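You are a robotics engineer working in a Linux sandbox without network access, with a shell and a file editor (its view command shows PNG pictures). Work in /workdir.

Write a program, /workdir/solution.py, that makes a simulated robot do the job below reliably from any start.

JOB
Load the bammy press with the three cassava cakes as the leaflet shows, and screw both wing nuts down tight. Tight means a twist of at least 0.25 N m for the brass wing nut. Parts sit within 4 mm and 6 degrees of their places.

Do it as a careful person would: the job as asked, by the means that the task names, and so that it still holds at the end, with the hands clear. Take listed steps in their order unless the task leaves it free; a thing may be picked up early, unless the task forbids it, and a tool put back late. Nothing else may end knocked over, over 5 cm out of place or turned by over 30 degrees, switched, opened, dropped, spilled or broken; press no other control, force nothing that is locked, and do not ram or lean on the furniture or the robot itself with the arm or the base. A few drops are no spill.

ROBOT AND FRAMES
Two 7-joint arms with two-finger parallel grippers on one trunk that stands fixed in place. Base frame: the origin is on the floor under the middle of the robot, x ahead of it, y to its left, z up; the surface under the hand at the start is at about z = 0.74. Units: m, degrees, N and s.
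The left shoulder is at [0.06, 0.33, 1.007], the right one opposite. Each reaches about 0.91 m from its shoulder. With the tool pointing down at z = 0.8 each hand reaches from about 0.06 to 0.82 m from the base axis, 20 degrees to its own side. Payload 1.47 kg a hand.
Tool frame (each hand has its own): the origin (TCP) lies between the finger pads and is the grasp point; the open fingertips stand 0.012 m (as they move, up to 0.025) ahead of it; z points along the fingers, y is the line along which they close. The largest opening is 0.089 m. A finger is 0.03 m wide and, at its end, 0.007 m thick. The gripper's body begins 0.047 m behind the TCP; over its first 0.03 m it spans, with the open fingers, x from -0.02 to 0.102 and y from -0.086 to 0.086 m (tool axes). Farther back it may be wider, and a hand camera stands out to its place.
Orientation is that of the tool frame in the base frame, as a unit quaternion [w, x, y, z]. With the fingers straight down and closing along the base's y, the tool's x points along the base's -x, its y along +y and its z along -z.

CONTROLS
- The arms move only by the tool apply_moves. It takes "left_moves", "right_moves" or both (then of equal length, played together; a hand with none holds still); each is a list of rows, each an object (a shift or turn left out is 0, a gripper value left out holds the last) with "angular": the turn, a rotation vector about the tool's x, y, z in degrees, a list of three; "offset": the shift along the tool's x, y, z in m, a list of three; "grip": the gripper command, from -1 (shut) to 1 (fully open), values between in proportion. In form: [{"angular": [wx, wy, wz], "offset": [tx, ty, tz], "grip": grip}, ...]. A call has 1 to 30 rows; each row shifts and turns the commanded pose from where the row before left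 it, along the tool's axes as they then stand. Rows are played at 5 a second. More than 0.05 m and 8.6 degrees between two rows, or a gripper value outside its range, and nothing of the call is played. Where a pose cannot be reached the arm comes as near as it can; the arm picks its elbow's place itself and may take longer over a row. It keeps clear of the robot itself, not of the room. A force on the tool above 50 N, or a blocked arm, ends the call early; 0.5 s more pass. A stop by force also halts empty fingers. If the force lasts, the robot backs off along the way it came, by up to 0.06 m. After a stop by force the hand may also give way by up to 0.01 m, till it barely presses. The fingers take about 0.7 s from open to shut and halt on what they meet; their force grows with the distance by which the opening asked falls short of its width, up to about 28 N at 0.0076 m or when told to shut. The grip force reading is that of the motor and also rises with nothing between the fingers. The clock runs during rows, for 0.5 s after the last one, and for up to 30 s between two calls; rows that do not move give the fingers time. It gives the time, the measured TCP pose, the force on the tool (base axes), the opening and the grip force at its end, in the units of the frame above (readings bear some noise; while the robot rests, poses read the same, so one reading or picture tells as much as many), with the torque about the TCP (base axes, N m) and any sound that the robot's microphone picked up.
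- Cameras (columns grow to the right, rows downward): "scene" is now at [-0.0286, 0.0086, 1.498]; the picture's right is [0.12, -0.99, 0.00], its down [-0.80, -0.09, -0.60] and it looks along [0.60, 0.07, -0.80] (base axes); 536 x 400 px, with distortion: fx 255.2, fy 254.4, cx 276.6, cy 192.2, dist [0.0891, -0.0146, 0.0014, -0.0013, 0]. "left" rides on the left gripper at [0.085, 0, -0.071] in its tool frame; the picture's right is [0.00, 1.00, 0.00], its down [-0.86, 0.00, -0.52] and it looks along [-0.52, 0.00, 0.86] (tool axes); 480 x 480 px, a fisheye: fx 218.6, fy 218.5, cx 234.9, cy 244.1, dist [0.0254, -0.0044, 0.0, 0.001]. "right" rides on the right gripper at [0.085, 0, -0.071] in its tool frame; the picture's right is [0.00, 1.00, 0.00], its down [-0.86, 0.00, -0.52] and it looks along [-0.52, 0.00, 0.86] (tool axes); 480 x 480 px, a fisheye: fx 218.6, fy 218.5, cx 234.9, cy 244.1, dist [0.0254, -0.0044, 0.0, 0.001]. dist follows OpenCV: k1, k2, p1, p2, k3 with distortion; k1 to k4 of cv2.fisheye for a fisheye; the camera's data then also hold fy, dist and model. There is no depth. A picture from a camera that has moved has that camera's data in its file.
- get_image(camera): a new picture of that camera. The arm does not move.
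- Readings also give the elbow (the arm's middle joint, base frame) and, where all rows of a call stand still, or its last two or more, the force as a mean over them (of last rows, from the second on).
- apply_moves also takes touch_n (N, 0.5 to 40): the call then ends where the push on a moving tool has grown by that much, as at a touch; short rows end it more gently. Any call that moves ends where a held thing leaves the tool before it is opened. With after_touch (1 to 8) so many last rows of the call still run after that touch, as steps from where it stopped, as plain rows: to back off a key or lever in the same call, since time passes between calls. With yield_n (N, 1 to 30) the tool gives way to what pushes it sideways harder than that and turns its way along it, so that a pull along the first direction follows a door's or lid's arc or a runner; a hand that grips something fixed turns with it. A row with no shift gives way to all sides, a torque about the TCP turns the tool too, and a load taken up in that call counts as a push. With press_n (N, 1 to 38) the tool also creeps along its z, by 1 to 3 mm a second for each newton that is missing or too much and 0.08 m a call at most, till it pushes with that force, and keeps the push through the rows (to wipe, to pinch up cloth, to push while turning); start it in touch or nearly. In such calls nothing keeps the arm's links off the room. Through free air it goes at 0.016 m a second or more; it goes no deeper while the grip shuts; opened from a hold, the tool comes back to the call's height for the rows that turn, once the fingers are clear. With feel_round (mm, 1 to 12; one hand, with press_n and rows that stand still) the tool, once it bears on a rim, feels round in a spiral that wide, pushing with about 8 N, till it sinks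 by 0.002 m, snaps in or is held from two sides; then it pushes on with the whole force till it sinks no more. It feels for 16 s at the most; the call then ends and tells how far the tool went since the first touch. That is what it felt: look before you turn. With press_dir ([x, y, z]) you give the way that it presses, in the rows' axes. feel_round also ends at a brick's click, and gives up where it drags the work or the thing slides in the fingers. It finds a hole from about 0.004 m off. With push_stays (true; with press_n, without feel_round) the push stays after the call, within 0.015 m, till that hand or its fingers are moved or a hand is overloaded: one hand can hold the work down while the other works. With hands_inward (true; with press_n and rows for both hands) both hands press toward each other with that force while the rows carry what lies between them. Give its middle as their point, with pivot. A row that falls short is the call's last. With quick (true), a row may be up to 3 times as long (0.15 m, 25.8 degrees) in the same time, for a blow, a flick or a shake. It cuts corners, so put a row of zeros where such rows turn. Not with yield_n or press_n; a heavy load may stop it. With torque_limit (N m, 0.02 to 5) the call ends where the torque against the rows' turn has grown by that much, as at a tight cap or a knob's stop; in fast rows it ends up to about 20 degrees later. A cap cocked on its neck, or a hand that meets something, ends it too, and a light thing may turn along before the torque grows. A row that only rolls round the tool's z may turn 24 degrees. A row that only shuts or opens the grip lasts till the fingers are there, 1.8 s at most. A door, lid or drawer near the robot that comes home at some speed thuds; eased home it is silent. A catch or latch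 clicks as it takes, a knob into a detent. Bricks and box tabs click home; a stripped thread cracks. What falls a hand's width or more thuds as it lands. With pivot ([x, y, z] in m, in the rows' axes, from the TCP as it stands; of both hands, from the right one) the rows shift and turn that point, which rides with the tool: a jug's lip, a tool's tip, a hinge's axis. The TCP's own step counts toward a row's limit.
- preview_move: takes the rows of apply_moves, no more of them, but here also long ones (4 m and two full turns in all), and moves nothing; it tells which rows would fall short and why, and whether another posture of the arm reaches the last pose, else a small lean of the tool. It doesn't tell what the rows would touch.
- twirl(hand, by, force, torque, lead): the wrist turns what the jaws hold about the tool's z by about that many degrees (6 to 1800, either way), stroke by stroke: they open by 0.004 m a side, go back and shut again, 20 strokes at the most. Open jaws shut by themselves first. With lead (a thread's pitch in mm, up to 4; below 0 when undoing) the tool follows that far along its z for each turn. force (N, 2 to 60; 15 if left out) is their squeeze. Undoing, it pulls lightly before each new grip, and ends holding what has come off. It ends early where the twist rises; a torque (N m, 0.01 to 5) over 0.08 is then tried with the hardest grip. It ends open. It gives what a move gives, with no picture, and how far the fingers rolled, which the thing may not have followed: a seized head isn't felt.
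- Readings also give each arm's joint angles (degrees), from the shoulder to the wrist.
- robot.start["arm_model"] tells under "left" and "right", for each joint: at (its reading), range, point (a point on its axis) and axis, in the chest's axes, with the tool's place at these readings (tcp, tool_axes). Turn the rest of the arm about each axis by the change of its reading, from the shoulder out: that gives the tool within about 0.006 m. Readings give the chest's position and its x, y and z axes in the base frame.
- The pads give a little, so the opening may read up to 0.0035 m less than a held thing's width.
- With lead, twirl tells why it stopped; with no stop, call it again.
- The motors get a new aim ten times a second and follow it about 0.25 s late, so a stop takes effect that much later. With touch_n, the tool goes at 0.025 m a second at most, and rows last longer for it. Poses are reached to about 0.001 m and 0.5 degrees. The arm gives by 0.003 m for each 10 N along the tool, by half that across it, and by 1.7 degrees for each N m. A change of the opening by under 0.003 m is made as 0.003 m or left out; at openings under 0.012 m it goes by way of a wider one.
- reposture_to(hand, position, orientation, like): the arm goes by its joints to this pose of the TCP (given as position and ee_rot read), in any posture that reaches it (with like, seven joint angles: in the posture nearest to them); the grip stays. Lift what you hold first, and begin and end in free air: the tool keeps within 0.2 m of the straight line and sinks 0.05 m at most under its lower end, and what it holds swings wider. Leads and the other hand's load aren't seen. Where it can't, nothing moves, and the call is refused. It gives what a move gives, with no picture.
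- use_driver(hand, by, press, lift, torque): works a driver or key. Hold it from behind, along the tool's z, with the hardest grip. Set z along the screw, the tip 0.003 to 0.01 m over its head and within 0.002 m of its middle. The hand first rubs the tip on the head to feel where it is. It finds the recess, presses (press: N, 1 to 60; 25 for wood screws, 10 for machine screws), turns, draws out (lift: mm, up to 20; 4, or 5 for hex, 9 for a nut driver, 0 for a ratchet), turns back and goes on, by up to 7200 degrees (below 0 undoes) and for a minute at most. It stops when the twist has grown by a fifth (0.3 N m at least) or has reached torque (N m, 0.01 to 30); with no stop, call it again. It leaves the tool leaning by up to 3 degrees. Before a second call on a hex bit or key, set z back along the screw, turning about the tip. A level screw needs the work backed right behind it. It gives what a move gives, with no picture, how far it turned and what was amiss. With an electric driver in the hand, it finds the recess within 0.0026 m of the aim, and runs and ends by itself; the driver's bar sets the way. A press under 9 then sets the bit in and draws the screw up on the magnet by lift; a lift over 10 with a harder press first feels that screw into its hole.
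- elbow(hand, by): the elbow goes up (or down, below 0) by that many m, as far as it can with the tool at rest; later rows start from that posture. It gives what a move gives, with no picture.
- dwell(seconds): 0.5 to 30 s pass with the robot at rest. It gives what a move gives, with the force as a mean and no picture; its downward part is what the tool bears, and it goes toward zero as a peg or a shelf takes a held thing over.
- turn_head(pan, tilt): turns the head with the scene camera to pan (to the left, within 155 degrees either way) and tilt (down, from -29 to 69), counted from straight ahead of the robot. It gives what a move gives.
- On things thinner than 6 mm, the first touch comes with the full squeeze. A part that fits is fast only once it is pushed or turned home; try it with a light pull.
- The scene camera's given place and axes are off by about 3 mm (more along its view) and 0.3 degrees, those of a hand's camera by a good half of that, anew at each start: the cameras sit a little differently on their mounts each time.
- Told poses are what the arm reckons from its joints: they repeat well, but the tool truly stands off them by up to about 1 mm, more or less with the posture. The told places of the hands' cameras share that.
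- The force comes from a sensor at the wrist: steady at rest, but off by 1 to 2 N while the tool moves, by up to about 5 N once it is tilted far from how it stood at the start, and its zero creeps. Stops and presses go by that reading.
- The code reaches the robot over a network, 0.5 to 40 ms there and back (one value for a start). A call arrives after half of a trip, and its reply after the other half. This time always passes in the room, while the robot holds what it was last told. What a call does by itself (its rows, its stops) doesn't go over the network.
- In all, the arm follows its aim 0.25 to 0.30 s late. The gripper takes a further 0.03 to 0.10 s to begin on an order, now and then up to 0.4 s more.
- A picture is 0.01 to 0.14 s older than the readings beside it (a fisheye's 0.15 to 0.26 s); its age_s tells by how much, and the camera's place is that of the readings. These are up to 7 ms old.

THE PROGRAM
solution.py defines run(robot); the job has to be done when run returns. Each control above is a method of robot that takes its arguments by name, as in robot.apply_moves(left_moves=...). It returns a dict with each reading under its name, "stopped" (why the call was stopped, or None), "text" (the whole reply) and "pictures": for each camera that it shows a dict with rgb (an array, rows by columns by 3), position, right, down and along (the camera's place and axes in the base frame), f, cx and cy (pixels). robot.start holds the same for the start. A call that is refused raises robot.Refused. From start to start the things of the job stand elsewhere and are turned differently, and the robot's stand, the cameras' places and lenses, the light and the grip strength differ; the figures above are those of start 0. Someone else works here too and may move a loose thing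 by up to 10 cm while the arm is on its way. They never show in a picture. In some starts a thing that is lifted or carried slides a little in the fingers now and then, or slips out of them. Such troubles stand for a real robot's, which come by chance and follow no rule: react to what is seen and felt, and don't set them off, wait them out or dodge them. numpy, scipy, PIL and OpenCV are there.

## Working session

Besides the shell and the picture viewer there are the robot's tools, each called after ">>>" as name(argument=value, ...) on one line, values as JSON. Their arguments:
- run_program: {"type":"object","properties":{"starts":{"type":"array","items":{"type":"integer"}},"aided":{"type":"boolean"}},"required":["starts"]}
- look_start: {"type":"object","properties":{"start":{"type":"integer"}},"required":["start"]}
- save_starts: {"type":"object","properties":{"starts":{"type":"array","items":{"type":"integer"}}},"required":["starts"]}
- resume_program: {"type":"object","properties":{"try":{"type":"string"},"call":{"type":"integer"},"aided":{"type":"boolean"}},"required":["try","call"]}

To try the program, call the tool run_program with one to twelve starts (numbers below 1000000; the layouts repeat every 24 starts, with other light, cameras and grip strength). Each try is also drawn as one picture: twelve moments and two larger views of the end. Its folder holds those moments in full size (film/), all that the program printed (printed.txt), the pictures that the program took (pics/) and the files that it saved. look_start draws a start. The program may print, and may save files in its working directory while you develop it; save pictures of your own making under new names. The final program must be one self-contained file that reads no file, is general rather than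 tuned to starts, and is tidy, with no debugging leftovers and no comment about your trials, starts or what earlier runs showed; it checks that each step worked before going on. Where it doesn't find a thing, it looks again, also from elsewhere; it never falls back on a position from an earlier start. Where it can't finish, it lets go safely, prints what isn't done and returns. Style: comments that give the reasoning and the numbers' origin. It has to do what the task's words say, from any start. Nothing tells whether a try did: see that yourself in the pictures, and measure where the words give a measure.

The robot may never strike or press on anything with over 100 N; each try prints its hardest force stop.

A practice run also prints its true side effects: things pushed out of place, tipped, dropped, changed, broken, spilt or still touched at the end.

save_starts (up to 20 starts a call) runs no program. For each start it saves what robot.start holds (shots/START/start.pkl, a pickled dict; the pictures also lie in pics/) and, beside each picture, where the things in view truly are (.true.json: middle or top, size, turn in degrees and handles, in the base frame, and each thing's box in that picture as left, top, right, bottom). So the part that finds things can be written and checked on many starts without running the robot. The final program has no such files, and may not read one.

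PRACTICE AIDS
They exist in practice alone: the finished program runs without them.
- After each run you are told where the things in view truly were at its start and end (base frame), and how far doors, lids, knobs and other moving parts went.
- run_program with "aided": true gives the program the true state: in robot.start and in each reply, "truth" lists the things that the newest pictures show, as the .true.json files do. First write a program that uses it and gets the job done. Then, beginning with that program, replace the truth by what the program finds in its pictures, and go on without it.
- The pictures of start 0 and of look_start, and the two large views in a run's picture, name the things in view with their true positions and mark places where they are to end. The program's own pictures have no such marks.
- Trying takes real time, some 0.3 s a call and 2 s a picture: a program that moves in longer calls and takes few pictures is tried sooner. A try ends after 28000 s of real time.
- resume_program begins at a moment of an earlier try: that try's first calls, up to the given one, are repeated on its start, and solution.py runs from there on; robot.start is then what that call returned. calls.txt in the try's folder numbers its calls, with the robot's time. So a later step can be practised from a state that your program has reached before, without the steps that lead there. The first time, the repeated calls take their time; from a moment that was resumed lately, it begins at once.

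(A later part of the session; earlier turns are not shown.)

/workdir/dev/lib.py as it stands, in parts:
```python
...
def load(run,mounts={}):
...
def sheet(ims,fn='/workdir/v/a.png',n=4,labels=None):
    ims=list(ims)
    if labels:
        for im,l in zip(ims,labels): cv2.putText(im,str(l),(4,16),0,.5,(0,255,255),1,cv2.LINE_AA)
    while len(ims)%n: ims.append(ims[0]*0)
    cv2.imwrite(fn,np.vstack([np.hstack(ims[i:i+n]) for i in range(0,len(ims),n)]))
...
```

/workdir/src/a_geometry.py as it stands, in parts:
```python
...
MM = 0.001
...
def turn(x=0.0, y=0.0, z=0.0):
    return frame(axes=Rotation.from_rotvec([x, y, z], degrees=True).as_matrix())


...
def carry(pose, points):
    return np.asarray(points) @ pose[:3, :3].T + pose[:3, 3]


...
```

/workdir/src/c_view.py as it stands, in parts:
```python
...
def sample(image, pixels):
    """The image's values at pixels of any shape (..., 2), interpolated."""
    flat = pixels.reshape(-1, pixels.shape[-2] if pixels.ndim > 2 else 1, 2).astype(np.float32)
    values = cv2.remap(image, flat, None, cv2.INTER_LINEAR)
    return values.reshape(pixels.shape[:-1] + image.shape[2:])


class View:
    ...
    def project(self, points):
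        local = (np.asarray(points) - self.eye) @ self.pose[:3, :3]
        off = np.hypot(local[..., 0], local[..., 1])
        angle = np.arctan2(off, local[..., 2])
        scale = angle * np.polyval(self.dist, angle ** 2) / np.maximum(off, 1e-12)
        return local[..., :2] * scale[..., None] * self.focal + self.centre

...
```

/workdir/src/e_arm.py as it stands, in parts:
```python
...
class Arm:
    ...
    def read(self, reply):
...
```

>>> run_program(starts=[78,72,84,87,88,89,90,92,93,94,95,79], aided=true)

```text
start 78: the program ran to its end; ended at 958 s after 672 calls; force stops 0; side effects: none; picture: runs/021_start78/film.png
truly, at the start (base frame, m): drip pan middle [0.377, 0.502, 0.749], turned 160.0 degrees; pierced ring middle [0.714, 0.693, 0.759], turned 168.0 degrees; cassava cake middle [0.59, -0.23, 0.763], turned -101.0 degrees; wooden plunger middle [0.705, 0.067, 0.763], turned -113.0 degrees; pierced ring middle [0.756, 0.554, 0.759], turned 37.0 degrees; cassava cake middle [0.805, -0.072, 0.751], turned 30.0 degrees; wooden plunger middle [0.361, -0.012, 0.763], turned 46.0 degrees; pierced ring middle [0.796, 0.385, 0.759], turned 92.0 degrees; cassava cake middle [0.489, -0.287, 0.757], turned 165.0 degrees; wooden plunger middle [0.685, -0.286, 0.763], turned -140.0 degrees; press bar middle [0.71, 0.287, 0.751], turned -88.0 degrees; brass wing nut middle [0.372, 0.27, 0.752], turned -146.0 degrees; brass wing nut middle [0.428, 0.123, 0.752], turned 91.0 degrees; cassava board middle [0.559, -0.152, 0.746], turned -95.0 degrees
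truly, at the end (base frame, m): drip pan middle [0.588, 0.221, 0.779], turned 90.0 degrees; pierced ring middle [0.588, 0.298, 0.793], turned 49.0 degrees; wooden plunger middle [0.587, 0.222, 0.819], turned -53.0 degrees; pierced ring middle [0.587, 0.221, 0.793], turned -38.0 degrees; wooden plunger middle [0.588, 0.298, 0.819], turned 121.0 degrees; pierced ring middle [0.587, 0.145, 0.793], turned -175.0 degrees; wooden plunger middle [0.587, 0.143, 0.819], turned 100.0 degrees; press bar middle [0.588, 0.219, 0.853], turned -90.0 degrees; brass wing nut middle [0.588, 0.368, 0.876], turned -97.0 degrees; brass wing nut middle [0.588, 0.072, 0.876], turned 41.0 degrees
The press is loaded and both wing nuts are tight.
real time 1361 pictures 99

start 72: the program ran to its end; ended at 947 s after 671 calls; force stops 0; side effects: none; picture: runs/021_start72/film.png
truly, at the start (base frame, m): drip pan middle [0.484, 0.473, 0.749], turned -19.0 degrees; pierced ring middle [0.731, 0.635, 0.759], turned 31.0 degrees; cassava cake middle [0.485, -0.184, 0.763], turned -124.0 degrees; wooden plunger middle [0.41, 0.026, 0.763], turned 43.0 degrees; pierced ring middle [0.731, 0.406, 0.759], turned -16.0 degrees; cassava cake middle [0.363, -0.275, 0.751], turned -43.0 degrees; wooden plunger middle [0.69, -0.141, 0.763], turned 129.0 degrees; pierced ring middle [0.503, 0.205, 0.759], turned 124.0 degrees; cassava cake middle [0.735, -0.341, 0.751], turned 23.0 degrees; wooden plunger middle [0.61, -0.407, 0.763], turned -11.0 degrees; press bar middle [0.699, 0.102, 0.751], turned -90.0 degrees; brass wing nut middle [0.723, 0.491, 0.752], turned -34.0 degrees; brass wing nut middle [0.798, -0.079, 0.752], turned -146.0 degrees; cassava board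 middle [0.471, -0.192, 0.746], turned -111.0 degrees
truly, at the end (base frame, m): drip pan middle [0.589, 0.12, 0.779], turned -90.0 degrees; pierced ring middle [0.589, 0.045, 0.793], turned 105.0 degrees; wooden plunger middle [0.587, 0.198, 0.819], turned 101.0 degrees; pierced ring middle [0.588, 0.197, 0.793], turned -34.0 degrees; wooden plunger middle [0.588, 0.122, 0.819], turned -112.0 degrees; pierced ring middle [0.589, 0.121, 0.793], turned 34.0 degrees; wooden plunger middle [0.589, 0.046, 0.819], turned 17.0 degrees; press bar middle [0.588, 0.12, 0.853], turned -90.0 degrees; brass wing nut middle [0.588, 0.268, 0.876], turned 77.0 degrees; brass wing nut middle [0.588, -0.028, 0.876], turned 74.0 degrees; cassava board middle [0.471, -0.192, 0.746], turned -111.0 degrees
Trying again: the right arm did not get where it was sent (stopped in row 5 (right hand): the held thing left the tool; the commanded pose is now the measured one).
Trying again: the right arm did not get where it was sent (stopped in row 12 (right hand): the held thing left the tool; the commanded pose is now the measured one).
The press is loaded and both wing nuts are tight.
real time 1489 pictures 100

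start 84: the program ran to its end; ended at 973 s after 697 calls; force stops 0; side effects: none; picture: runs/021_start84/film.png
truly, at the start (base frame, m): drip pan middle [0.373, 0.432, 0.749], turned -70.0 degrees; pierced ring middle [0.689, 0.318, 0.759], turned 160.0 degrees; cassava cake middle [0.593, -0.177, 0.759], turned -48.0 degrees; wooden plunger middle [0.748, -0.241, 0.763], turned 47.0 degrees; pierced ring middle [0.382, 0.149, 0.759], turned 28.0 degrees; cassava cake middle [0.448, -0.398, 0.751], turned -101.0 degrees; wooden plunger middle [0.639, -0.391, 0.763], turned -80.0 degrees; pierced ring middle [0.694, 0.427, 0.759], turned -35.0 degrees; cassava cake middle [0.637, -0.481, 0.751], turned 102.0 degrees; wooden plunger middle [0.337, -0.296, 0.763], turned 2.0 degrees; press bar middle [0.746, 0.0, 0.751], turned -110.0 degrees; brass wing nut middle [0.543, 0.442, 0.752], turned -34.0 degrees; brass wing nut middle [0.825, -0.377, 0.752], turned -45.0 degrees; cassava board middle [0.541, -0.303, 0.746], turned -89.0 degrees
truly, at the end (base frame, m): drip pan middle [0.588, 0.021, 0.779], turned -90.0 degrees; pierced ring middle [0.589, 0.021, 0.793], turned -170.0 degrees; wooden plunger middle [0.589, 0.097, 0.819], turned 61.0 degrees; pierced ring middle [0.588, -0.054, 0.793], turned 133.0 degrees; wooden plunger middle [0.588, -0.054, 0.819], turned -36.0 degrees; pierced ring middle [0.589, 0.097, 0.793], turned 146.0 degrees; wooden plunger middle [0.588, 0.02, 0.819], turned 17.0 degrees; press bar middle [0.587, 0.02, 0.853], turned -90.0 degrees; brass wing nut middle [0.588, 0.168, 0.876], turned 25.0 degrees; brass wing nut middle [0.588, -0.128, 0.876], turned 81.0 degrees; cassava board middle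 [0.54, -0.303, 0.746], turned -89.0 degrees
Trying again: the left arm did not get where it was sent (stopped in row 8 (left hand): the held thing left the tool; the commanded pose is now the measured one).
Trying again: the left arm did not get where it was sent (stopped in row 9 (left hand): the held thing left the tool; the commanded pose is now the measured one).
The press is loaded and both wing nuts are tight.
real time 1407 pictures 104

start 87: the program ran to its end; ended at 967 s after 663 calls; force stops 0; side effects: none; picture: runs/021_start87/film.png
truly, at the start (base frame, m): drip pan middle [0.397, 0.214, 0.749], turned 13.0 degrees; pierced ring middle [0.673, 0.413, 0.759], turned -92.0 degrees; cassava cake middle [0.483, -0.064, 0.751], turned -19.0 degrees; wooden plunger middle [0.65, -0.206, 0.763], turned 107.0 degrees; pierced ring middle [0.574, 0.431, 0.759], turned -82.0 degrees; cassava cake middle [0.646, -0.387, 0.751], turned -99.0 degrees; wooden plunger middle [0.426, -0.377, 0.763], turned 117.0 degrees; pierced ring middle [0.633, 0.317, 0.759], turned 80.0 degrees; cassava cake middle [0.766, -0.412, 0.751], turned 115.0 degrees; wooden plunger middle [0.799, -0.078, 0.763], turned 178.0 degrees; press bar middle [0.711, 0.016, 0.751], turned -88.0 degrees; brass wing nut middle [0.674, 0.23, 0.752], turned 145.0 degrees; brass wing nut middle [0.875, -0.207, 0.752], turned 90.0 degrees; cassava board middle [0.538, -0.315, 0.746], turned -90.0 degrees
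truly, at the end (base frame, m): drip pan middle [0.588, 0.02, 0.779], turned -90.0 degrees; pierced ring middle [0.589, 0.02, 0.793], turned -123.0 degrees; wooden plunger middle [0.588, 0.096, 0.819], turned 107.0 degrees; pierced ring middle [0.589, 0.095, 0.793], turned -113.0 degrees; wooden plunger middle [0.589, 0.021, 0.819], turned 132.0 degrees; pierced ring middle [0.588, -0.055, 0.793], turned -115.0 degrees; wooden plunger middle [0.588, -0.054, 0.819], turned -123.0 degrees; press bar middle [0.587, 0.019, 0.853], turned -90.0 degrees; brass wing nut middle [0.588, 0.168, 0.876], turned -159.0 degrees; brass wing nut middle [0.588, -0.128, 0.876], turned -115.0 degrees; cassava board middle [0.538, -0.315, 0.746], turned -90.0 degrees
The press is loaded and both wing nuts are tight.
real time 1430 pictures 95

start 88: the program ran to its end; ended at 1124 s after 768 calls; force stops 0; side effects: none; picture: runs/021_start88/film.png
truly, at the start (base frame, m): drip pan middle [0.492, 0.52, 0.749], turned 15.0 degrees; pierced ring middle [0.727, 0.558, 0.759], turned -152.0 degrees; cassava cake middle [0.686, -0.084, 0.751], turned -110.0 degrees; wooden plunger middle [0.442, 0.081, 0.763], turned -86.0 degrees; pierced ring middle [0.502, 0.685, 0.759], turned -68.0 degrees; cassava cake middle [0.744, -0.209, 0.751], turned -28.0 degrees; wooden plunger middle [0.781, -0.045, 0.763], turned 82.0 degrees; pierced ring middle [0.441, 0.266, 0.759], turned -123.0 degrees; cassava cake middle [0.661, -0.286, 0.751], turned -60.0 degrees; wooden plunger middle [0.696, -0.003, 0.763], turned 178.0 degrees; press bar middle [0.767, 0.217, 0.751], turned -96.0 degrees; brass wing nut middle [0.691, 0.437, 0.752], turned -154.0 degrees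; brass wing nut middle [0.394, -0.068, 0.752], turned 44.0 degrees; cassava board middle [0.538, -0.115, 0.746], turned -90.0 degrees
truly, at the end (base frame, m): drip pan middle [0.589, 0.22, 0.779], turned -90.0 degrees; pierced ring middle [0.589, 0.143, 0.793], turned -16.0 degrees; wooden plunger middle [0.591, 0.297, 0.819], turned -21.0 degrees; pierced ring middle [0.59, 0.296, 0.793], turned -129.0 degrees; wooden plunger middle [0.59, 0.144, 0.819], turned -37.0 degrees; pierced ring middle [0.59, 0.22, 0.793], turned -124.0 degrees; wooden plunger middle [0.589, 0.22, 0.819], turned -117.0 degrees; press bar middle [0.589, 0.22, 0.853], turned 90.0 degrees; brass wing nut middle [0.588, 0.368, 0.876], turned -99.0 degrees; brass wing nut middle [0.588, 0.072, 0.876], turned 123.0 degrees
Trying again: the left arm did not get where it was sent (stopped in row 6 (left hand): the held thing left the tool; the commanded pose is now the measured one).
The press is loaded and both wing nuts are tight.
real time 1612 pictures 116

start 89: the program ran to its end; ended at 884 s after 625 calls; force stops 0; side effects: none; picture: runs/021_start89/film.png
truly, at the start (base frame, m): drip pan middle [0.4, 0.145, 0.749], turned 81.0 degrees; pierced ring middle [0.642, 0.575, 0.759], turned 170.0 degrees; cassava cake middle [0.56, -0.094, 0.763], turned 163.0 degrees; wooden plunger middle [0.648, -0.119, 0.763], turned 52.0 degrees; pierced ring middle [0.504, 0.529, 0.759], turned -178.0 degrees; cassava cake middle [0.439, -0.189, 0.751], turned 22.0 degrees; wooden plunger middle [0.758, -0.308, 0.763], turned -33.0 degrees; pierced ring middle [0.837, 0.453, 0.759], turned -123.0 degrees; cassava cake middle [0.573, -0.334, 0.763], turned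 -95.0 degrees; wooden plunger middle [0.769, -0.028, 0.763], turned 68.0 degrees; press bar middle [0.737, 0.19, 0.751], turned -91.0 degrees; brass wing nut middle [0.636, 0.331, 0.752], turned 125.0 degrees; brass wing nut middle [0.63, -0.241, 0.752], turned 55.0 degrees; cassava board middle [0.538, -0.216, 0.746], turned -90.0 degrees
truly, at the end (base frame, m): drip pan middle [0.588, 0.119, 0.779], turned 89.0 degrees; pierced ring middle [0.588, 0.196, 0.793], turned 49.0 degrees; wooden plunger middle [0.589, 0.12, 0.819], turned 170.0 degrees; pierced ring middle [0.589, 0.12, 0.793], turned 136.0 degrees; wooden plunger middle [0.586, 0.044, 0.819], turned -17.0 degrees; pierced ring middle [0.587, 0.044, 0.793], turned -34.0 degrees; wooden plunger middle [0.588, 0.197, 0.819], turned 127.0 degrees; press bar middle [0.587, 0.12, 0.853], turned -90.0 degrees; brass wing nut middle [0.588, 0.268, 0.876], turned 77.0 degrees; brass wing nut middle [0.588, -0.028, 0.876], turned 116.0 degrees; cassava board middle [0.538, -0.216, 0.746], turned -90.0 degrees
The press is loaded and both wing nuts are tight.
real time 1378 pictures 93

start 90: the program ran to its end; ended at 977 s after 689 calls; force stops 0; side effects: none; picture: runs/021_start90/film.png
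truly, at the start (base frame, m): drip pan middle [0.536, 0.45, 0.749], turned 70.0 degrees; pierced ring middle [0.769, 0.53, 0.759], turned 177.0 degrees; cassava cake middle [0.487, -0.205, 0.763], turned -71.0 degrees; wooden plunger middle [0.613, -0.163, 0.763], turned 138.0 degrees; pierced ring middle [0.714, 0.343, 0.759], turned -178.0 degrees; cassava cake middle [0.656, -0.295, 0.751], turned -20.0 degrees; wooden plunger middle [0.427, 0.116, 0.763], turned 90.0 degrees; pierced ring middle [0.481, 0.231, 0.759], turned 1.0 degrees; cassava cake middle [0.74, -0.332, 0.751], turned 113.0 degrees; wooden plunger middle [0.474, -0.387, 0.763], turned 3.0 degrees; press bar middle [0.734, 0.082, 0.751], turned -101.0 degrees; brass wing nut middle [0.689, 0.585, 0.752], turned 165.0 degrees; brass wing nut middle [0.716, -0.164, 0.752], turned -101.0 degrees; cassava board middle [0.472, -0.208, 0.746], turned -99.0 degrees
truly, at the end (base frame, m): drip pan middle [0.588, 0.121, 0.779], turned 90.0 degrees; pierced ring middle [0.588, 0.046, 0.793], turned -93.0 degrees; wooden plunger middle [0.588, 0.12, 0.819], turned -101.0 degrees; pierced ring middle [0.589, 0.196, 0.793], turned 18.0 degrees; wooden plunger middle [0.589, 0.195, 0.819], turned 86.0 degrees; pierced ring middle [0.588, 0.121, 0.793], turned -59.0 degrees; wooden plunger middle [0.587, 0.047, 0.819], turned 22.0 degrees; press bar middle [0.588, 0.12, 0.853], turned 90.0 degrees; brass wing nut middle [0.588, 0.268, 0.876], turned -100.0 degrees; brass wing nut middle [0.588, -0.028, 0.876], turned -60.0 degrees; cassava board middle [0.472, -0.208, 0.746], turned -99.0 degrees
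Trying again: the right arm did not get where it was sent (stopped in row 24 (right hand): the held thing left the tool; the commanded pose is now the measured one).
Trying again: the right arm did not get where it was sent (stopped in row 16 (right hand): the held thing left the tool; the commanded pose is now the measured one).
Trying again: the left arm did not get where it was sent (stopped in row 6 (left hand): the held thing left the tool; the commanded pose is now the measured one).
The press is loaded and both wing nuts are tight.
real time 1375 pictures 108

start 92: the program ran to its end; ended at 951 s after 672 calls; force stops 0; side effects: none; picture: runs/021_start92/film.png
truly, at the start (base frame, m): drip pan middle [0.567, 0.327, 0.749], turned -89.0 degrees; pierced ring middle [0.717, 0.369, 0.759], turned -140.0 degrees; cassava cake middle [0.616, -0.57, 0.751], turned 173.0 degrees; wooden plunger middle [0.891, -0.331, 0.763], turned -156.0 degrees; pierced ring middle [0.736, 0.218, 0.759], turned -171.0 degrees; cassava cake middle [0.701, -0.577, 0.751], turned -163.0 degrees; wooden plunger middle [0.796, -0.025, 0.763], turned 178.0 degrees; pierced ring middle [0.462, 0.111, 0.759], turned -2.0 degrees; cassava cake middle [0.454, -0.338, 0.761], turned 122.0 degrees; wooden plunger middle [0.696, -0.362, 0.763], turned 83.0 degrees; press bar middle [0.718, -0.08, 0.751], turned -90.0 degrees; brass wing nut middle [0.427, 0.256, 0.752], turned 82.0 degrees; brass wing nut middle [0.667, -0.057, 0.752], turned 92.0 degrees; cassava board middle [0.484, -0.281, 0.746], turned -69.0 degrees
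truly, at the end (base frame, m): drip pan middle [0.587, -0.079, 0.779], turned -90.0 degrees; pierced ring middle [0.587, -0.004, 0.793], turned 55.0 degrees; wooden plunger middle [0.586, -0.154, 0.819], turned -64.0 degrees; pierced ring middle [0.588, -0.08, 0.793], turned -170.0 degrees; wooden plunger middle [0.588, -0.08, 0.819], turned 58.0 degrees; pierced ring middle [0.587, -0.154, 0.793], turned 117.0 degrees; wooden plunger middle [0.587, -0.004, 0.819], turned 99.0 degrees; press bar middle [0.587, -0.079, 0.853], turned -90.0 degrees; brass wing nut middle [0.588, 0.068, 0.876], turned 58.0 degrees; brass wing nut middle [0.588, -0.228, 0.876], turned -127.0 degrees; cassava board middle [0.484, -0.281, 0.746], turned -69.0 degrees
The press is loaded and both wing nuts are tight.
real time 1397 pictures 97

start 93: the program ran to its end; ended at 865 s after 604 calls; force stops 0; side effects: none; picture: runs/021_start93/film.png
truly, at the start (base frame, m): drip pan middle [0.442, 0.4, 0.749], turned 69.0 degrees; pierced ring middle [0.609, 0.555, 0.759], turned -13.0 degrees; cassava cake middle [0.507, -0.092, 0.751], turned -104.0 degrees; wooden plunger middle [0.846, -0.261, 0.763], turned 27.0 degrees; pierced ring middle [0.798, 0.375, 0.759], turned -3.0 degrees; cassava cake middle [0.63, -0.28, 0.751], turned -20.0 degrees; wooden plunger middle [0.73, -0.319, 0.763], turned 36.0 degrees; pierced ring middle [0.606, 0.365, 0.759], turned 147.0 degrees; cassava cake middle [0.564, -0.384, 0.751], turned 160.0 degrees; wooden plunger middle [0.716, -0.141, 0.763], turned 6.0 degrees; press bar middle [0.718, 0.133, 0.751], turned -96.0 degrees; brass wing nut middle [0.401, 0.111, 0.752], turned 179.0 degrees; brass wing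 nut middle [0.447, 0.013, 0.752], turned 152.0 degrees; cassava board middle [0.473, -0.278, 0.746], turned -80.0 degrees
truly, at the end (base frame, m): drip pan middle [0.589, 0.07, 0.779], turned 90.0 degrees; pierced ring middle [0.588, 0.145, 0.793], turned 167.0 degrees; wooden plunger middle [0.588, 0.144, 0.819], turned -93.0 degrees; pierced ring middle [0.589, -0.005, 0.793], turned 87.0 degrees; wooden plunger middle [0.59, -0.004, 0.819], turned 52.0 degrees; pierced ring middle [0.588, 0.07, 0.793], turned 132.0 degrees; wooden plunger middle [0.587, 0.07, 0.819], turned 127.0 degrees; press bar middle [0.589, 0.071, 0.853], turned -90.0 degrees; brass wing nut middle [0.588, 0.218, 0.876], turned -149.0 degrees; brass wing nut middle [0.588, -0.078, 0.876], turned -176.0 degrees; cassava board middle [0.473, -0.278, 0.746], turned -80.0 degrees
The press is loaded and both wing nuts are tight.
real time 1283 pictures 86

start 94: the program ran to its end; ended at 917 s after 647 calls; force stops 0; side effects: none; picture: runs/021_start94/film.png
truly, at the start (base frame, m): drip pan middle [0.447, 0.421, 0.749], turned -4.0 degrees; pierced ring middle [0.577, 0.266, 0.759], turned -21.0 degrees; cassava cake middle [0.457, -0.217, 0.751], turned -152.0 degrees; wooden plunger middle [0.65, -0.309, 0.763], turned -140.0 degrees; pierced ring middle [0.733, 0.358, 0.759], turned -93.0 degrees; cassava cake middle [0.594, -0.471, 0.759], turned 29.0 degrees; wooden plunger middle [0.426, -0.417, 0.763], turned 12.0 degrees; pierced ring middle [0.873, 0.397, 0.759], turned 15.0 degrees; cassava cake middle [0.744, -0.337, 0.751], turned 72.0 degrees; wooden plunger middle [0.668, -0.219, 0.763], turned -149.0 degrees; press bar middle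 [0.714, 0.066, 0.751], turned -92.0 degrees; brass wing nut middle [0.787, -0.027, 0.752], turned 75.0 degrees; brass wing nut middle [0.472, -0.132, 0.752], turned 72.0 degrees; cassava board middle [0.554, -0.33, 0.746], turned -89.0 degrees
truly, at the end (base frame, m): drip pan middle [0.588, 0.021, 0.779], turned -91.0 degrees; pierced ring middle [0.588, 0.021, 0.793], turned -51.0 degrees; wooden plunger middle [0.588, 0.021, 0.819], turned -125.0 degrees; pierced ring middle [0.589, 0.097, 0.793], turned -110.0 degrees; wooden plunger middle [0.587, -0.055, 0.819], turned 41.0 degrees; pierced ring middle [0.587, -0.056, 0.793], turned 102.0 degrees; wooden plunger middle [0.59, 0.096, 0.819], turned -31.0 degrees; press bar middle [0.587, 0.021, 0.853], turned -90.0 degrees; brass wing nut middle [0.588, -0.128, 0.876], turned 107.0 degrees; brass wing nut middle [0.588, 0.168, 0.876], turned 67.0 degrees; cassava board middle [0.554, -0.33, 0.746], turned -89.0 degrees
The press is loaded and both wing nuts are tight.
real time 1428 pictures 97

start 95: the program ran to its end; ended at 959 s after 668 calls; force stops 0; side effects: none; picture: runs/021_start95/film.png
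truly, at the start (base frame, m): drip pan middle [0.431, 0.373, 0.749], turned 81.0 degrees; pierced ring middle [0.689, 0.528, 0.759], turned 70.0 degrees; cassava cake middle [0.746, -0.391, 0.751], turned 179.0 degrees; wooden plunger middle [0.477, -0.149, 0.763], turned 21.0 degrees; pierced ring middle [0.796, 0.36, 0.759], turned -5.0 degrees; cassava cake middle [0.567, -0.474, 0.763], turned -80.0 degrees; wooden plunger middle [0.363, -0.254, 0.763], turned 168.0 degrees; pierced ring middle [0.569, 0.377, 0.759], turned 97.0 degrees; cassava cake middle [0.832, -0.251, 0.751], turned -144.0 degrees; wooden plunger middle [0.745, -0.299, 0.763], turned -52.0 degrees; press bar middle [0.723, 0.058, 0.751], turned 96.0 degrees; brass wing nut middle [0.645, 0.333, 0.752], turned 21.0 degrees; brass wing nut middle [0.825, 0.098, 0.752], turned -39.0 degrees
truly, at the end (base frame, m): drip pan middle [0.588, 0.019, 0.779], turned 90.0 degrees; pierced ring middle [0.589, 0.095, 0.793], turned -107.0 degrees; wooden plunger middle [0.589, 0.096, 0.819], turned 21.0 degrees; pierced ring middle [0.587, -0.057, 0.793], turned 85.0 degrees; wooden plunger middle [0.588, 0.021, 0.819], turned 169.0 degrees; pierced ring middle [0.588, 0.02, 0.793], turned -38.0 degrees; wooden plunger middle [0.588, -0.056, 0.819], turned -36.0 degrees; press bar middle [0.588, 0.019, 0.853], turned 90.0 degrees; brass wing nut middle [0.588, 0.168, 0.876], turned 70.0 degrees; brass wing nut middle [0.588, -0.128, 0.876], turned -75.0 degrees; cassava board middle [0.57, -0.347, 0.746], turned -90.0 degrees
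Trying again: the left arm did not get where it was sent (stopped in row 13 (left hand): the held thing left the tool; the commanded pose is now the measured one).
Trying again: the ring is not where it was.
The press is loaded and both wing nuts are tight.
real time 1378 pictures 101

start 79: the program ran to its end; ended at 869 s after 606 calls; force stops 0; side effects: none; picture: runs/021_start79/film.png
truly, at the start (base frame, m): drip pan middle [0.378, 0.271, 0.749], turned -92.0 degrees; pierced ring middle [0.81, 0.59, 0.759], turned -153.0 degrees; cassava cake middle [0.487, -0.004, 0.751], turned -42.0 degrees; wooden plunger middle [0.811, -0.083, 0.763], turned 95.0 degrees; pierced ring middle [0.559, 0.369, 0.759], turned 58.0 degrees; cassava cake middle [0.755, -0.322, 0.751], turned 23.0 degrees; wooden plunger middle [0.659, -0.327, 0.763], turned -66.0 degrees; pierced ring middle [0.723, 0.308, 0.759], turned -141.0 degrees; cassava cake middle [0.591, -0.233, 0.759], turned -5.0 degrees; wooden plunger middle [0.337, -0.14, 0.763], turned -61.0 degrees; press bar middle [0.71, 0.078, 0.751], turned -81.0 degrees; brass wing nut middle [0.701, 0.393, 0.752], turned -134.0 degrees; brass wing nut middle [0.66, -0.145, 0.752], turned 18.0 degrees; cassava board middle [0.537, -0.218, 0.746], turned -90.0 degrees
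truly, at the end (base frame, m): drip pan middle [0.587, 0.121, 0.779], turned -90.0 degrees; pierced ring middle [0.587, 0.044, 0.793], turned -79.0 degrees; wooden plunger middle [0.587, 0.043, 0.819], turned -26.0 degrees; pierced ring middle [0.588, 0.196, 0.793], turned -62.0 degrees; wooden plunger middle [0.588, 0.123, 0.819], turned 54.0 degrees; pierced ring middle [0.588, 0.122, 0.793], turned -157.0 degrees; wooden plunger middle [0.588, 0.195, 0.819], turned -61.0 degrees; press bar middle [0.588, 0.119, 0.853], turned -90.0 degrees; brass wing nut middle [0.588, 0.268, 0.876], turned -101.0 degrees; brass wing nut middle [0.588, -0.028, 0.876], turned 113.0 degrees; cassava board middle [0.537, -0.218, 0.746], turned -90.0 degrees
The press is loaded and both wing nuts are tight.
real time 1351 pictures 91
```

```bash
cd /workdir; python dev/sum.py $(cd runs; ls -d 021_*) | grep "####\|<\| z[2-9][0-9]\| z1[0-9]\| P\(2.[5-9]\|[3-9]\)\|s!1[0-9].*s!" | sed 's/ T[-0-9.,;]*)/)/g; s/;-*0.0,-*0.0,-*0.0//g; s/ s\.\. s!.*//' | cut -c1-260; grep -h "closing" runs/021_*/debug.txt | awk '{if($8>m)m=$8} END{print "max cake squeeze",m}'; python dev/sum.py $(cd runs; ls -d 021_*) | grep " bar " | grep -o " z[-0-9.]* \| ?[0-9.]*([-0-9.,]*)" | tr -d '\n'
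```

```text
##### 021_start72
p20 ring [0.73 0.41] left  z4.3 P4.2 h0.85(0.0,-0.3,3.4) z3.3 P3.2 z4.1 P3.9 z0.4 ?0.92(1.2,0.8) 
p83 nut [ 0.67 -0.1] right  <!!  the right arm  ( 5  held thing left the tool> h0.00(0.0,0.0,-0.0) <found nut [ 0.66 -0.11  0.75] lean 0> 
p89 nut [ 0.66 -0.11] right  <!!  the right arm  ( 12  held thing left the tool> h0.00(-0.0,0.0,0.0) <found nut [ 0.71 -0.24  0.75] lean 0> 
##### 021_start78
##### 021_start79
p33 ring [0.71 0.31] left  h0.50(0.0,-0.9,0.3) z5.3 P4.3 h0.56(0.0,-0.8,0.3) z1.2 ?0.76(0.7,0.1) 
##### 021_start84
p25 ring [0.69 0.32] left  <!!  the left arm  ( 8  held thing left the tool> h0.00(-0.0,0.0,0.0) <found ring [0.71 0.27 0.76] lean 0> 
p86 nut [0.54 0.44] left  <!!  the left arm  ( 9  held thing left the tool> h0.00(0.0,0.0,-0.3) <found nut [0.56 0.32 0.75] lean 0> 
##### 021_start87
p79 nut [0.67 0.23] left  z3.5 P2.8 U12.2 z4.5 P4.4 U13.5 z4.9 P3.7 U13.6 z4.1 P4.1 U12.5 z2.5 P-0.1 U-0.1
##### 021_start88
p50 cake [0.47 0.16] left  <gone plunger [0.44 0.08 0.76] 0.57 11> <found plunger [0.44 0.07 0.76] lean 22> h0.58(-0.0,-0.4,-0.4) z0.1 ?0.77(-0.9,0.1) 
p65 plunger [0.47 0.19] left  h0.70(-0.0,-0.3,-2.5) z11.4 h0.54(-0.0,-0.6,-3.2) z10.7 h0.74(-0.1,-0.7,11.2) z0.8 ?0.86(0.1,-1.3) 
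p75 plunger [ 0.65 -0.01] left  <!!  the left arm  ( 6  held thing left the tool> h0.03(0.0,0.0,0.4) <found plunger [ 0.69 -0.    0.76] lean 0> 
p92 plunger [ 0.65 -0.01] left  h0.48(0.0,-0.0,-3.7) z15.4 h0.55(-0.0,0.1,-4.8) z15.0 h0.51(0.0,0.3,1.7) z2.0 ?0.83(2.5,-1.1) 
##### 021_start89
p20 ring [0.64 0.58] left  z5.5 P5.1 z5.4 P5.2 z2.9 P2.0 ?0.92(1.5,-0.9) 
##### 021_start90
p43 cake [ 0.65 -0.29] right  <!!  the right arm  ( 24  held thing left the tool> h0.37(-0.0,-1.5,-7.3) <found cake [ 0.44 -0.06  0.76] lean 22> 
p74 plunger [ 0.47 -0.39] right  h0.91(0.0,1.2,-0.5) <!!  the right arm  ( 16  held thing left the tool> h0.03(0.0,0.1,-0.2) <found plunger [ 0.44 -0.18  0.77] lean 0> 
p85 bar [0.73 0.08] left  lean 12 cost 2.8 <!!  the left arm  ( 6  held thing left the tool> h0.02(0.0,0.2,-0.6) <found bar [0.73 0.11 0.75] lean 0> 
##### 021_start92
p91 nut [ 0.7  -0.13] right  z4.3 P2.6 U12.6 z-1.0 P-1.3 U-1.2
##### 021_start93
p71 bar [0.72 0.13] left  z33.9 h0.89(-0.0,-0.5,-2.4) z2.0 ?0.57(0.3,-0.9) 
##### 021_start94
p33 ring [0.72 0.32] left  h0.53(0.0,-0.7,1.0) z5.8 P5.7 h0.58(-0.0,-0.4,1.7) z5.5 P4.4 h0.71(0.9,-0.9,1.2;0.2,-3.4,-0.0) z4.7 P4.6 z5.0 P4.6 z2.3 ?0.85(0.2,1.0) 
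##### 021_start95
p20 ring [0.69 0.53] left  z6.1 P5.6 z5.2 P4.9 z2.7 P-0.2 ?0.92(-0.3,-1.5) 
p27 ring [0.57 0.38] left  <!!  the left arm  ( 13  held thing left the tool> h0.13(-0.0,0.1,-5.4) <found ring [0.47 0.25 0.76] lean 0> 
p33 ring [0.47 0.25] left  <gone ring [0.47 0.25 0.76] 0.12 5> <found ring [0.4  0.27 0.76] lean 0> <!!  the ring is not where it was> 
p58 cake [ 0.83 -0.25] right  lean 24 cost 2.3 <gone plunger [ 0.74 -0.3   0.76] 0.52 10> <found plunger [ 0.74 -0.3   0.76] lean 0> h0.80(-1.1,-0.2,2.5) setdown 
max cake squeeze 13.9
 z1.5  z1.2  z0.5  z0.9  z1.0  z0.7  z-0.5  z0.8  z1.1  z33.9  z2.0  z1.4  z0.9 
```

```bash
cd /workdir; for r in runs/02[01]_*; do grep "closing" $r/debug.txt | awk -v r=${r:5:3}${r:14} '$8>5.5{printf "%s %s w%s sq%s; ", r,$2,$6,$8}'; done; echo; grep -h "held" runs/02[01]_*/debug.txt | awk '$(NF-2)>39 && $(NF-2)<47 {print $NF}' | sort -n | awk '{a[NR]=$1} END{print NR,a[1],a[int(NR/10)],a[int(NR/2)],a[int(NR*.9)],a[NR]}'; grep -h -A5 "^ *down" runs/021_start8[789]/debug.txt | grep "closing\|shut" | awk '$6>39&&$6<54{printf "%s/%s%s",$6,$8,($1=="shut"?"\n":" ")}'
```

```text
02075 #215 w45.6 sq7.7; 02081 #212 w39.9 sq16.0; 02084 #274 w46.8 sq19.7; 02179 #194 w44.8 sq6.6; 02184 #292 w44.8 sq8.1; 02188 #217 w44.0 sq13.9; 
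173 0.0 2.0 2.9 3.6 28.2
51.8/0.0 49.3/1.0 44.6/2.2 43.2/3.2 43.2/3.5
51.5/0.1 49.3/0.4 45.7/1.7 43.2/3.3 43.2/3.4
51.5/0.0 49.3/0.1 45.7/2.1 43.2/3.3 43.2/3.2
51.5/0.1 49.3/0.7 46.1/1.4 43.2/3.7 43.2/3.3
46.1/27.9
52.2/0.0 49.2/0.2 44.8/2.0 43.3/3.1 43.3/2.9
52.2/0.1 49.2/0.3 44.0/13.9 42.9/2.4 42.9/2.8
52.2/0.1 49.2/0.7 45.5/1.8 43.3/3.4 43.3/3.4
51.4/0.0 49.2/0.9 45.5/1.5 42.9/3.2 42.9/2.9
51.4/0.1 49.2/0.2 45.1/2.0 43.3/3.3 43.3/3.5
51.5/0.4 49.0/0.6 46.1/1.7 43.6/2.7 51.8/0.0 49.3/0.5 46.1/1.8 43.2/3.5 51.8/0.1 49.3/0.8 46.1/1.9 43.6/3.8 43.6/3.9
```

```bash
cd /workdir; grep -B8 "#217 " runs/021_start88/debug.txt | grep "==" ; cat > dev/x_dent.py <<'EOF'
def run(robot):
    side = 'left' if abs(robot.start['left_gripper_width']-.044)<.004 else 'right'
    key=side+'_moves'
    for g in (-1,-1,0.6):
        r=robot.apply_moves(**{key:[{"grip":g}]}); print(g,r[side+'_gripper_width'],r[side+'_grasp_force'])
        robot.dwell(seconds=2)
    robot.apply_moves(**{key:[{"offset":[0,0,-.03]}]*3})
EOF
cp dev/x_dent.py solution.py
```

```text
== cake [0.47 0.21 0.74] left square lean 0 cost 0.0 264.5
```

>>> resume_program(try="021_start88", call=218)

```text
start 88: the program ran to its end; ended at 333 s after 7 calls; force stops 0; side effects: bammy cake0 broken; picture: runs/022_start88/film.png
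truly, at the start (base frame, m): drip pan middle [0.492, 0.52, 0.749], turned 15.0 degrees; pierced ring middle [0.727, 0.558, 0.759], turned -152.0 degrees; cassava cake middle [0.686, -0.084, 0.751], turned -110.0 degrees; wooden plunger middle [0.442, 0.081, 0.763], turned -86.0 degrees; pierced ring middle [0.502, 0.685, 0.759], turned -68.0 degrees; cassava cake middle [0.744, -0.209, 0.751], turned -28.0 degrees; wooden plunger middle [0.781, -0.045, 0.763], turned 82.0 degrees; pierced ring middle [0.441, 0.266, 0.759], turned -123.0 degrees; cassava cake middle [0.661, -0.286, 0.751], turned -60.0 degrees; wooden plunger middle [0.696, -0.003, 0.763], turned 178.0 degrees; press bar middle [0.767, 0.217, 0.751], turned -96.0 degrees; brass wing nut middle [0.691, 0.437, 0.752], turned -154.0 degrees; brass wing nut middle [0.394, -0.068, 0.752], turned 44.0 degrees; cassava board middle [0.538, -0.115, 0.746], turned -90.0 degrees
truly, at the end (base frame, m): drip pan middle [0.589, 0.219, 0.779], turned -90.0 degrees; pierced ring middle [0.589, 0.144, 0.793], turned -16.0 degrees; cassava cake middle [0.471, 0.212, 0.751], turned -93.0 degrees; wooden plunger middle [0.442, 0.081, 0.763], turned -86.0 degrees; pierced ring middle [0.59, 0.295, 0.793], turned -128.0 degrees; cassava cake middle [0.744, -0.209, 0.751], turned -28.0 degrees; wooden plunger middle [0.781, -0.045, 0.763], turned 82.0 degrees; pierced ring middle [0.589, 0.22, 0.793], turned -124.0 degrees; cassava cake middle [0.661, -0.286, 0.751], turned -60.0 degrees; wooden plunger middle [0.696, -0.003, 0.763], turned 178.0 degrees; press bar middle [0.767, 0.217, 0.751], turned -96.0 degrees; brass wing nut middle [0.394, -0.068, 0.752], turned 44.0 degrees; cassava board middle [0.538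, -0.115, 0.746], turned -90.0 degrees
-1 0.0318 22.7
-1 0.0181 25.1
0.6 0.0718 0.1
```

```bash
cd /workdir; cat > dev/x_dent.py <<'EOF'
def run(robot):
    side = 'left'
    key=side+'_moves'
    for w in (39,36,33,70):
        r=robot.apply_moves(**{key:[{"grip":2*w/88.7-1}]}); print(w,r[side+'_gripper_width'],r[side+'_grasp_force'])
        r=robot.dwell(seconds=2); print('   ',r[side+'_gripper_width'],r[side+'_grasp_force'])
    robot.apply_moves(**{key:[{"offset":[0,0,-.03]}]*3})
EOF
cp dev/x_dent.py solution.py
```

```text
(no output)
```

>>> resume_program(try="021_start88", call=218)

```text
start 88: the program ran to its end; ended at 336 s after 9 calls; force stops 0; side effects: bammy cake0 broken; picture: runs/023_start88/film.png
truly, at the start (base frame, m): drip pan middle [0.492, 0.52, 0.749], turned 15.0 degrees; pierced ring middle [0.727, 0.558, 0.759], turned -152.0 degrees; cassava cake middle [0.686, -0.084, 0.751], turned -110.0 degrees; wooden plunger middle [0.442, 0.081, 0.763], turned -86.0 degrees; pierced ring middle [0.502, 0.685, 0.759], turned -68.0 degrees; cassava cake middle [0.744, -0.209, 0.751], turned -28.0 degrees; wooden plunger middle [0.781, -0.045, 0.763], turned 82.0 degrees; pierced ring middle [0.441, 0.266, 0.759], turned -123.0 degrees; cassava cake middle [0.661, -0.286, 0.751], turned -60.0 degrees; wooden plunger middle [0.696, -0.003, 0.763], turned 178.0 degrees; press bar middle [0.767, 0.217, 0.751], turned -96.0 degrees; brass wing nut middle [0.691, 0.437, 0.752], turned -154.0 degrees; brass wing nut middle [0.394, -0.068, 0.752], turned 44.0 degrees; cassava board middle [0.538, -0.115, 0.746], turned -90.0 degrees
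truly, at the end (base frame, m): drip pan middle [0.589, 0.219, 0.779], turned -90.0 degrees; pierced ring middle [0.589, 0.144, 0.793], turned -16.0 degrees; cassava cake middle [0.471, 0.212, 0.751], turned -93.0 degrees; wooden plunger middle [0.442, 0.081, 0.763], turned -86.0 degrees; pierced ring middle [0.59, 0.295, 0.793], turned -128.0 degrees; cassava cake middle [0.744, -0.209, 0.751], turned -28.0 degrees; wooden plunger middle [0.781, -0.045, 0.763], turned 82.0 degrees; pierced ring middle [0.589, 0.22, 0.793], turned -124.0 degrees; cassava cake middle [0.661, -0.286, 0.751], turned -60.0 degrees; wooden plunger middle [0.696, -0.003, 0.763], turned 178.0 degrees; press bar middle [0.767, 0.217, 0.751], turned -96.0 degrees; brass wing nut middle [0.394, -0.068, 0.752], turned 44.0 degrees; cassava board middle [0.538, -0.115, 0.746], turned -90.0 degrees
39 0.0411 3.9
    0.0411 4.4
36 0.0381 7.8
    0.0385 5.9
33 0.0355 9.7
    0.0352 7.9
70 0.0699 0.1
    0.0699 0.1
```

```bash
cd /workdir; cat > dev/leaf.py <<'EOF'
exec(open('/workdir/dev/lib.py').read())
ims=[]
for r in sys.argv[1:]:
    V=load(r); P=[p for k,p,f in V[20].log['world'] if k=='leaflet'][0]
    if (P[:3,:3]@[0,-1,0])[0]>0: P=P@turn(z=180)
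    u,w=np.meshgrid(np.linspace(-210,210,330),np.linspace(1,0,220))
    pts=carry(P,np.stack([u,-96*(1-w),265*w],-1)*MM); best=None
    tot=np.zeros((220,330,3)); wt=np.zeros((220,330,1))
    for v in V[:60]:
        ok=sample(v.clear,v.project(pts))*((v.eye-pts)@(P[:3,:3]@[0,-.94,.34])>0.1)
        if best is None or ok.mean()/np.linalg.norm(v.eye-pts[110,165])**.5>best[0]: best=(ok.mean()/np.linalg.norm(v.eye-pts[110,165])**.5,v)
        k=(ok/np.linalg.norm(v.eye-pts,axis=-1)**12)[...,None]; tot+=k*sample(v.image,v.project(pts)); wt+=k
    ims.append(np.clip(tot/np.maximum(wt,1e-9),0,255).astype(np.uint8)[...,::-1].copy())
sheet(ims,labels=[r[9:] for r in sys.argv[1:]])
EOF
python dev/leaf.py 021_start{78,84,87,88,89,90,92,93} 020_start{73,75,77,80} 2>&1 | tail -3
```

```text
(no output)
```

View /workdir/v/a.png

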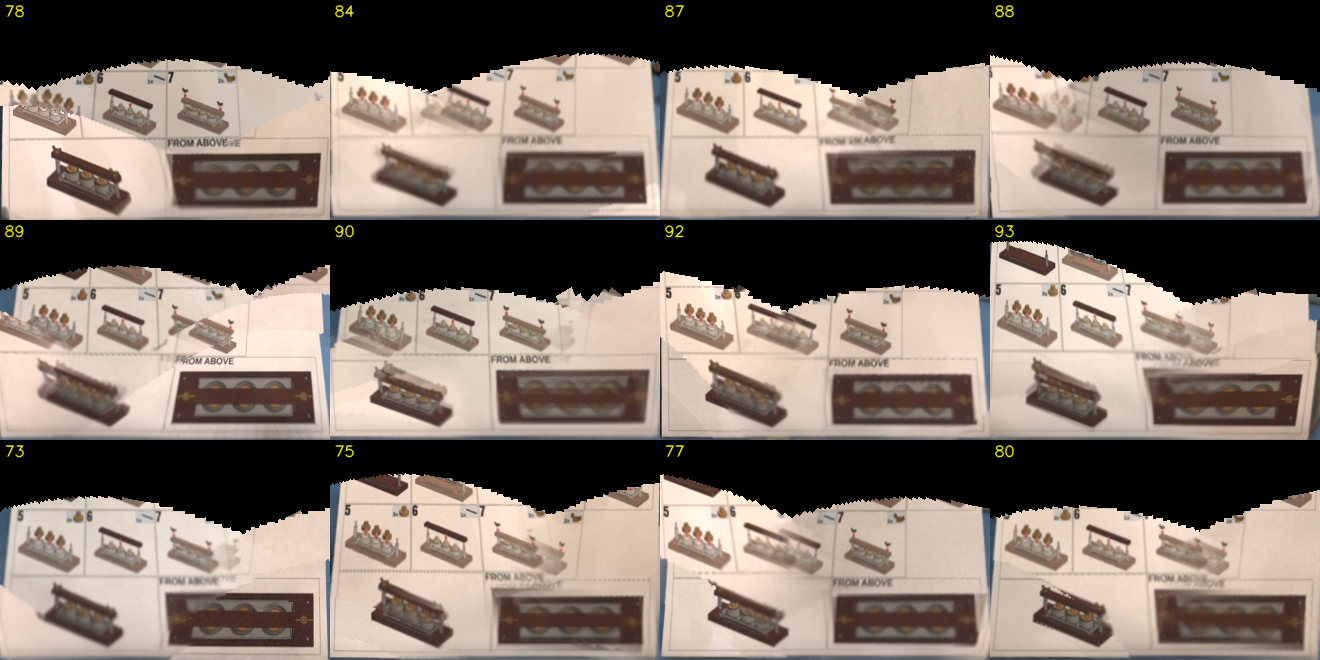

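```bash
cd /workdir && ls && cat mk.sh && wc -l src/*.py dev/hook.py && cat dev/hook.py
```

```text
__pycache__
dev
mk.sh
pics
runs
shots
solution.py
src
src_old
src_v1
start0
t_layout.py
v
cd /workdir; cat src/[a-h]_*.py dev/hook.py > solution.py; python -m py_compile solution.py && wc -l solution.py
  181 src/a_geometry.py
  126 src/b_shapes.py
  196 src/c_view.py
  220 src/d_world.py
  148 src/e_arm.py
  221 src/f_plan.py
  510 src/g_job.py
   51 dev/hook.py
 1653 total

# ---- dev hook
import pickle, time, traceback
LOG=[]; T0=time.time(); DBG=open('debug.txt','w'); CALLS=[0]
np.set_printoptions(precision=2,suppress=True,linewidth=200)
NAMES={'drip pan':'pan','pierced ring':'ring','cassava cake':'cake','wooden plunger':'plunger','press bar':'bar','brass wing nut':'nut','cassava board':'board','leaflet':'leaflet'}
def dbg(*a): print(*a,file=DBG,flush=True)
def _f(v,n=1): return ' '.join('%.*f'%(n,x) for x in v)
def _true(view,thing,middle):
    c=[t for t in view.truth or [] if NAMES.get(t['name'])==thing.shape.name]
    return min(c,key=lambda t:np.linalg.norm(t['centre']-middle)) if c else None
def dbg_thing(tag,thing,view):
    t=_true(view,thing,thing.middle)
    dbg('  ',tag,thing.shape.name,_f(thing.middle*1e3),'yaw %.1f lean %.0f'%(heading(thing.pose),lean(thing.pose)),'' if not t else '| err '+_f((thing.middle-t['centre'])*1e3)+' yaw %.0f tilt %.0f'%(t['yaw'],t['tilt']))
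def dbg_held(thing,load,seen,fit,view,arm):
    h=UP*thing.shape.height/2; t=_true(view,thing,carry(arm.pose@load.held,h))
    LOG[-1]['held']=(thing.shape.name,load.held.copy())
    dbg('   held %.2f seen-thought'%fit.score,_f((carry(seen,h)-carry(load.held,h))*1e3),'|',_f(turn_between(inverse(load.held),inverse(seen))),'' if not t else '| true-thought '+_f((carry(inverse(arm.pose),t['centre'])-carry(load.held,h))*1e3)+' tilt %.0f'%t['tilt'],'w %.1f sq %.1f'%(arm.opening*1e3,arm.squeeze))
def dbg_arm(tag,a,g=None):
    txt=a.reply['text']; k=max(txt.find('sound'),txt.find('heard'))
    dbg('  ',tag,'#%d t %.0f'%(CALLS[0],a.reply['t']),'w %.1f sq %.1f'%(a.opening*1e3,a.squeeze),'F',_f(a.force),'T',_f(a.torque,2),'' if g is None else 'err '+_f((a.pose[:3,3]-g[:3,3])*1e3)+' | '+_f(turn_between(g,a.pose)),(a.reply['stopped'] or '')[:50],txt[k-10:k+80] if k>=0 else '')
def dbg_world(w): dbg('world',w.area,', '.join('%s %s'%(t.shape.name,_f(t.middle*1e3,0))+(' lean %.0f'%lean(t.pose))*int(lean(t.pose)>1) for t in w.things))
def look(self):
    self.read(self.robot.dwell(seconds=0.5))
    r=self.robot.get_image(camera=self.side); picture=r["pictures"][self.side]
    LOG.append(dict(tag=traceback.extract_stack()[-2].name,hand=self.side,pic=dict(picture),last={k:v for k,v in self.reply.items() if k not in('pictures','text','truth')},truth=r.get('truth'),mount=self.mount.copy(),bias=self.bias.copy(),world=[(t.shape.name,t.pose.copy(),t.fixed) for t in JOB[0].world.things] if JOB[0].world else []))
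    LOG[-1]['pic']['png']=cv2.imencode('.png',LOG[-1]['pic'].pop('rgb'))[1]
    v=View(picture,self.pose,self.opening,self.mount,self.bias); v.n=len(LOG)-1; v.truth=r.get('truth')
    dbg(f'      pic {v.n} {LOG[-1]["tag"]} {self.side} #{CALLS[0]} t={self.reply["t"]:.0f}')
    return v
Arm.look=look
JOB=[None]; _init=Job.__init__
def init(self,robot): JOB[0]=self; _init(self,robot)
Job.__init__=init
class Proxy:
    def __init__(self,r): self._r=r; self.start=r.start; self.Refused=r.Refused
    def __getattr__(self,n):
        f=getattr(self._r,n)
        def call(**k):
            CALLS[0]+=1
            try: r=f(**k)
            except self.Refused as e: dbg('   REFUSED',n,str(e)[:200]); raise
            if r.get('stopped') and 'touch_n' not in k and 'torque_limit' not in k: dbg('   STOPPED',n,'#%d'%CALLS[0],r['stopped'][:200])
            return r
        return call
_run=run
def run(robot):
    try: _run(Proxy(robot))
    except Exception: dbg(traceback.format_exc()); raise
    finally:
        pickle.dump(LOG,open('log.pkl','wb')); print('real time',round(time.time()-T0),'pictures',len(LOG))
```

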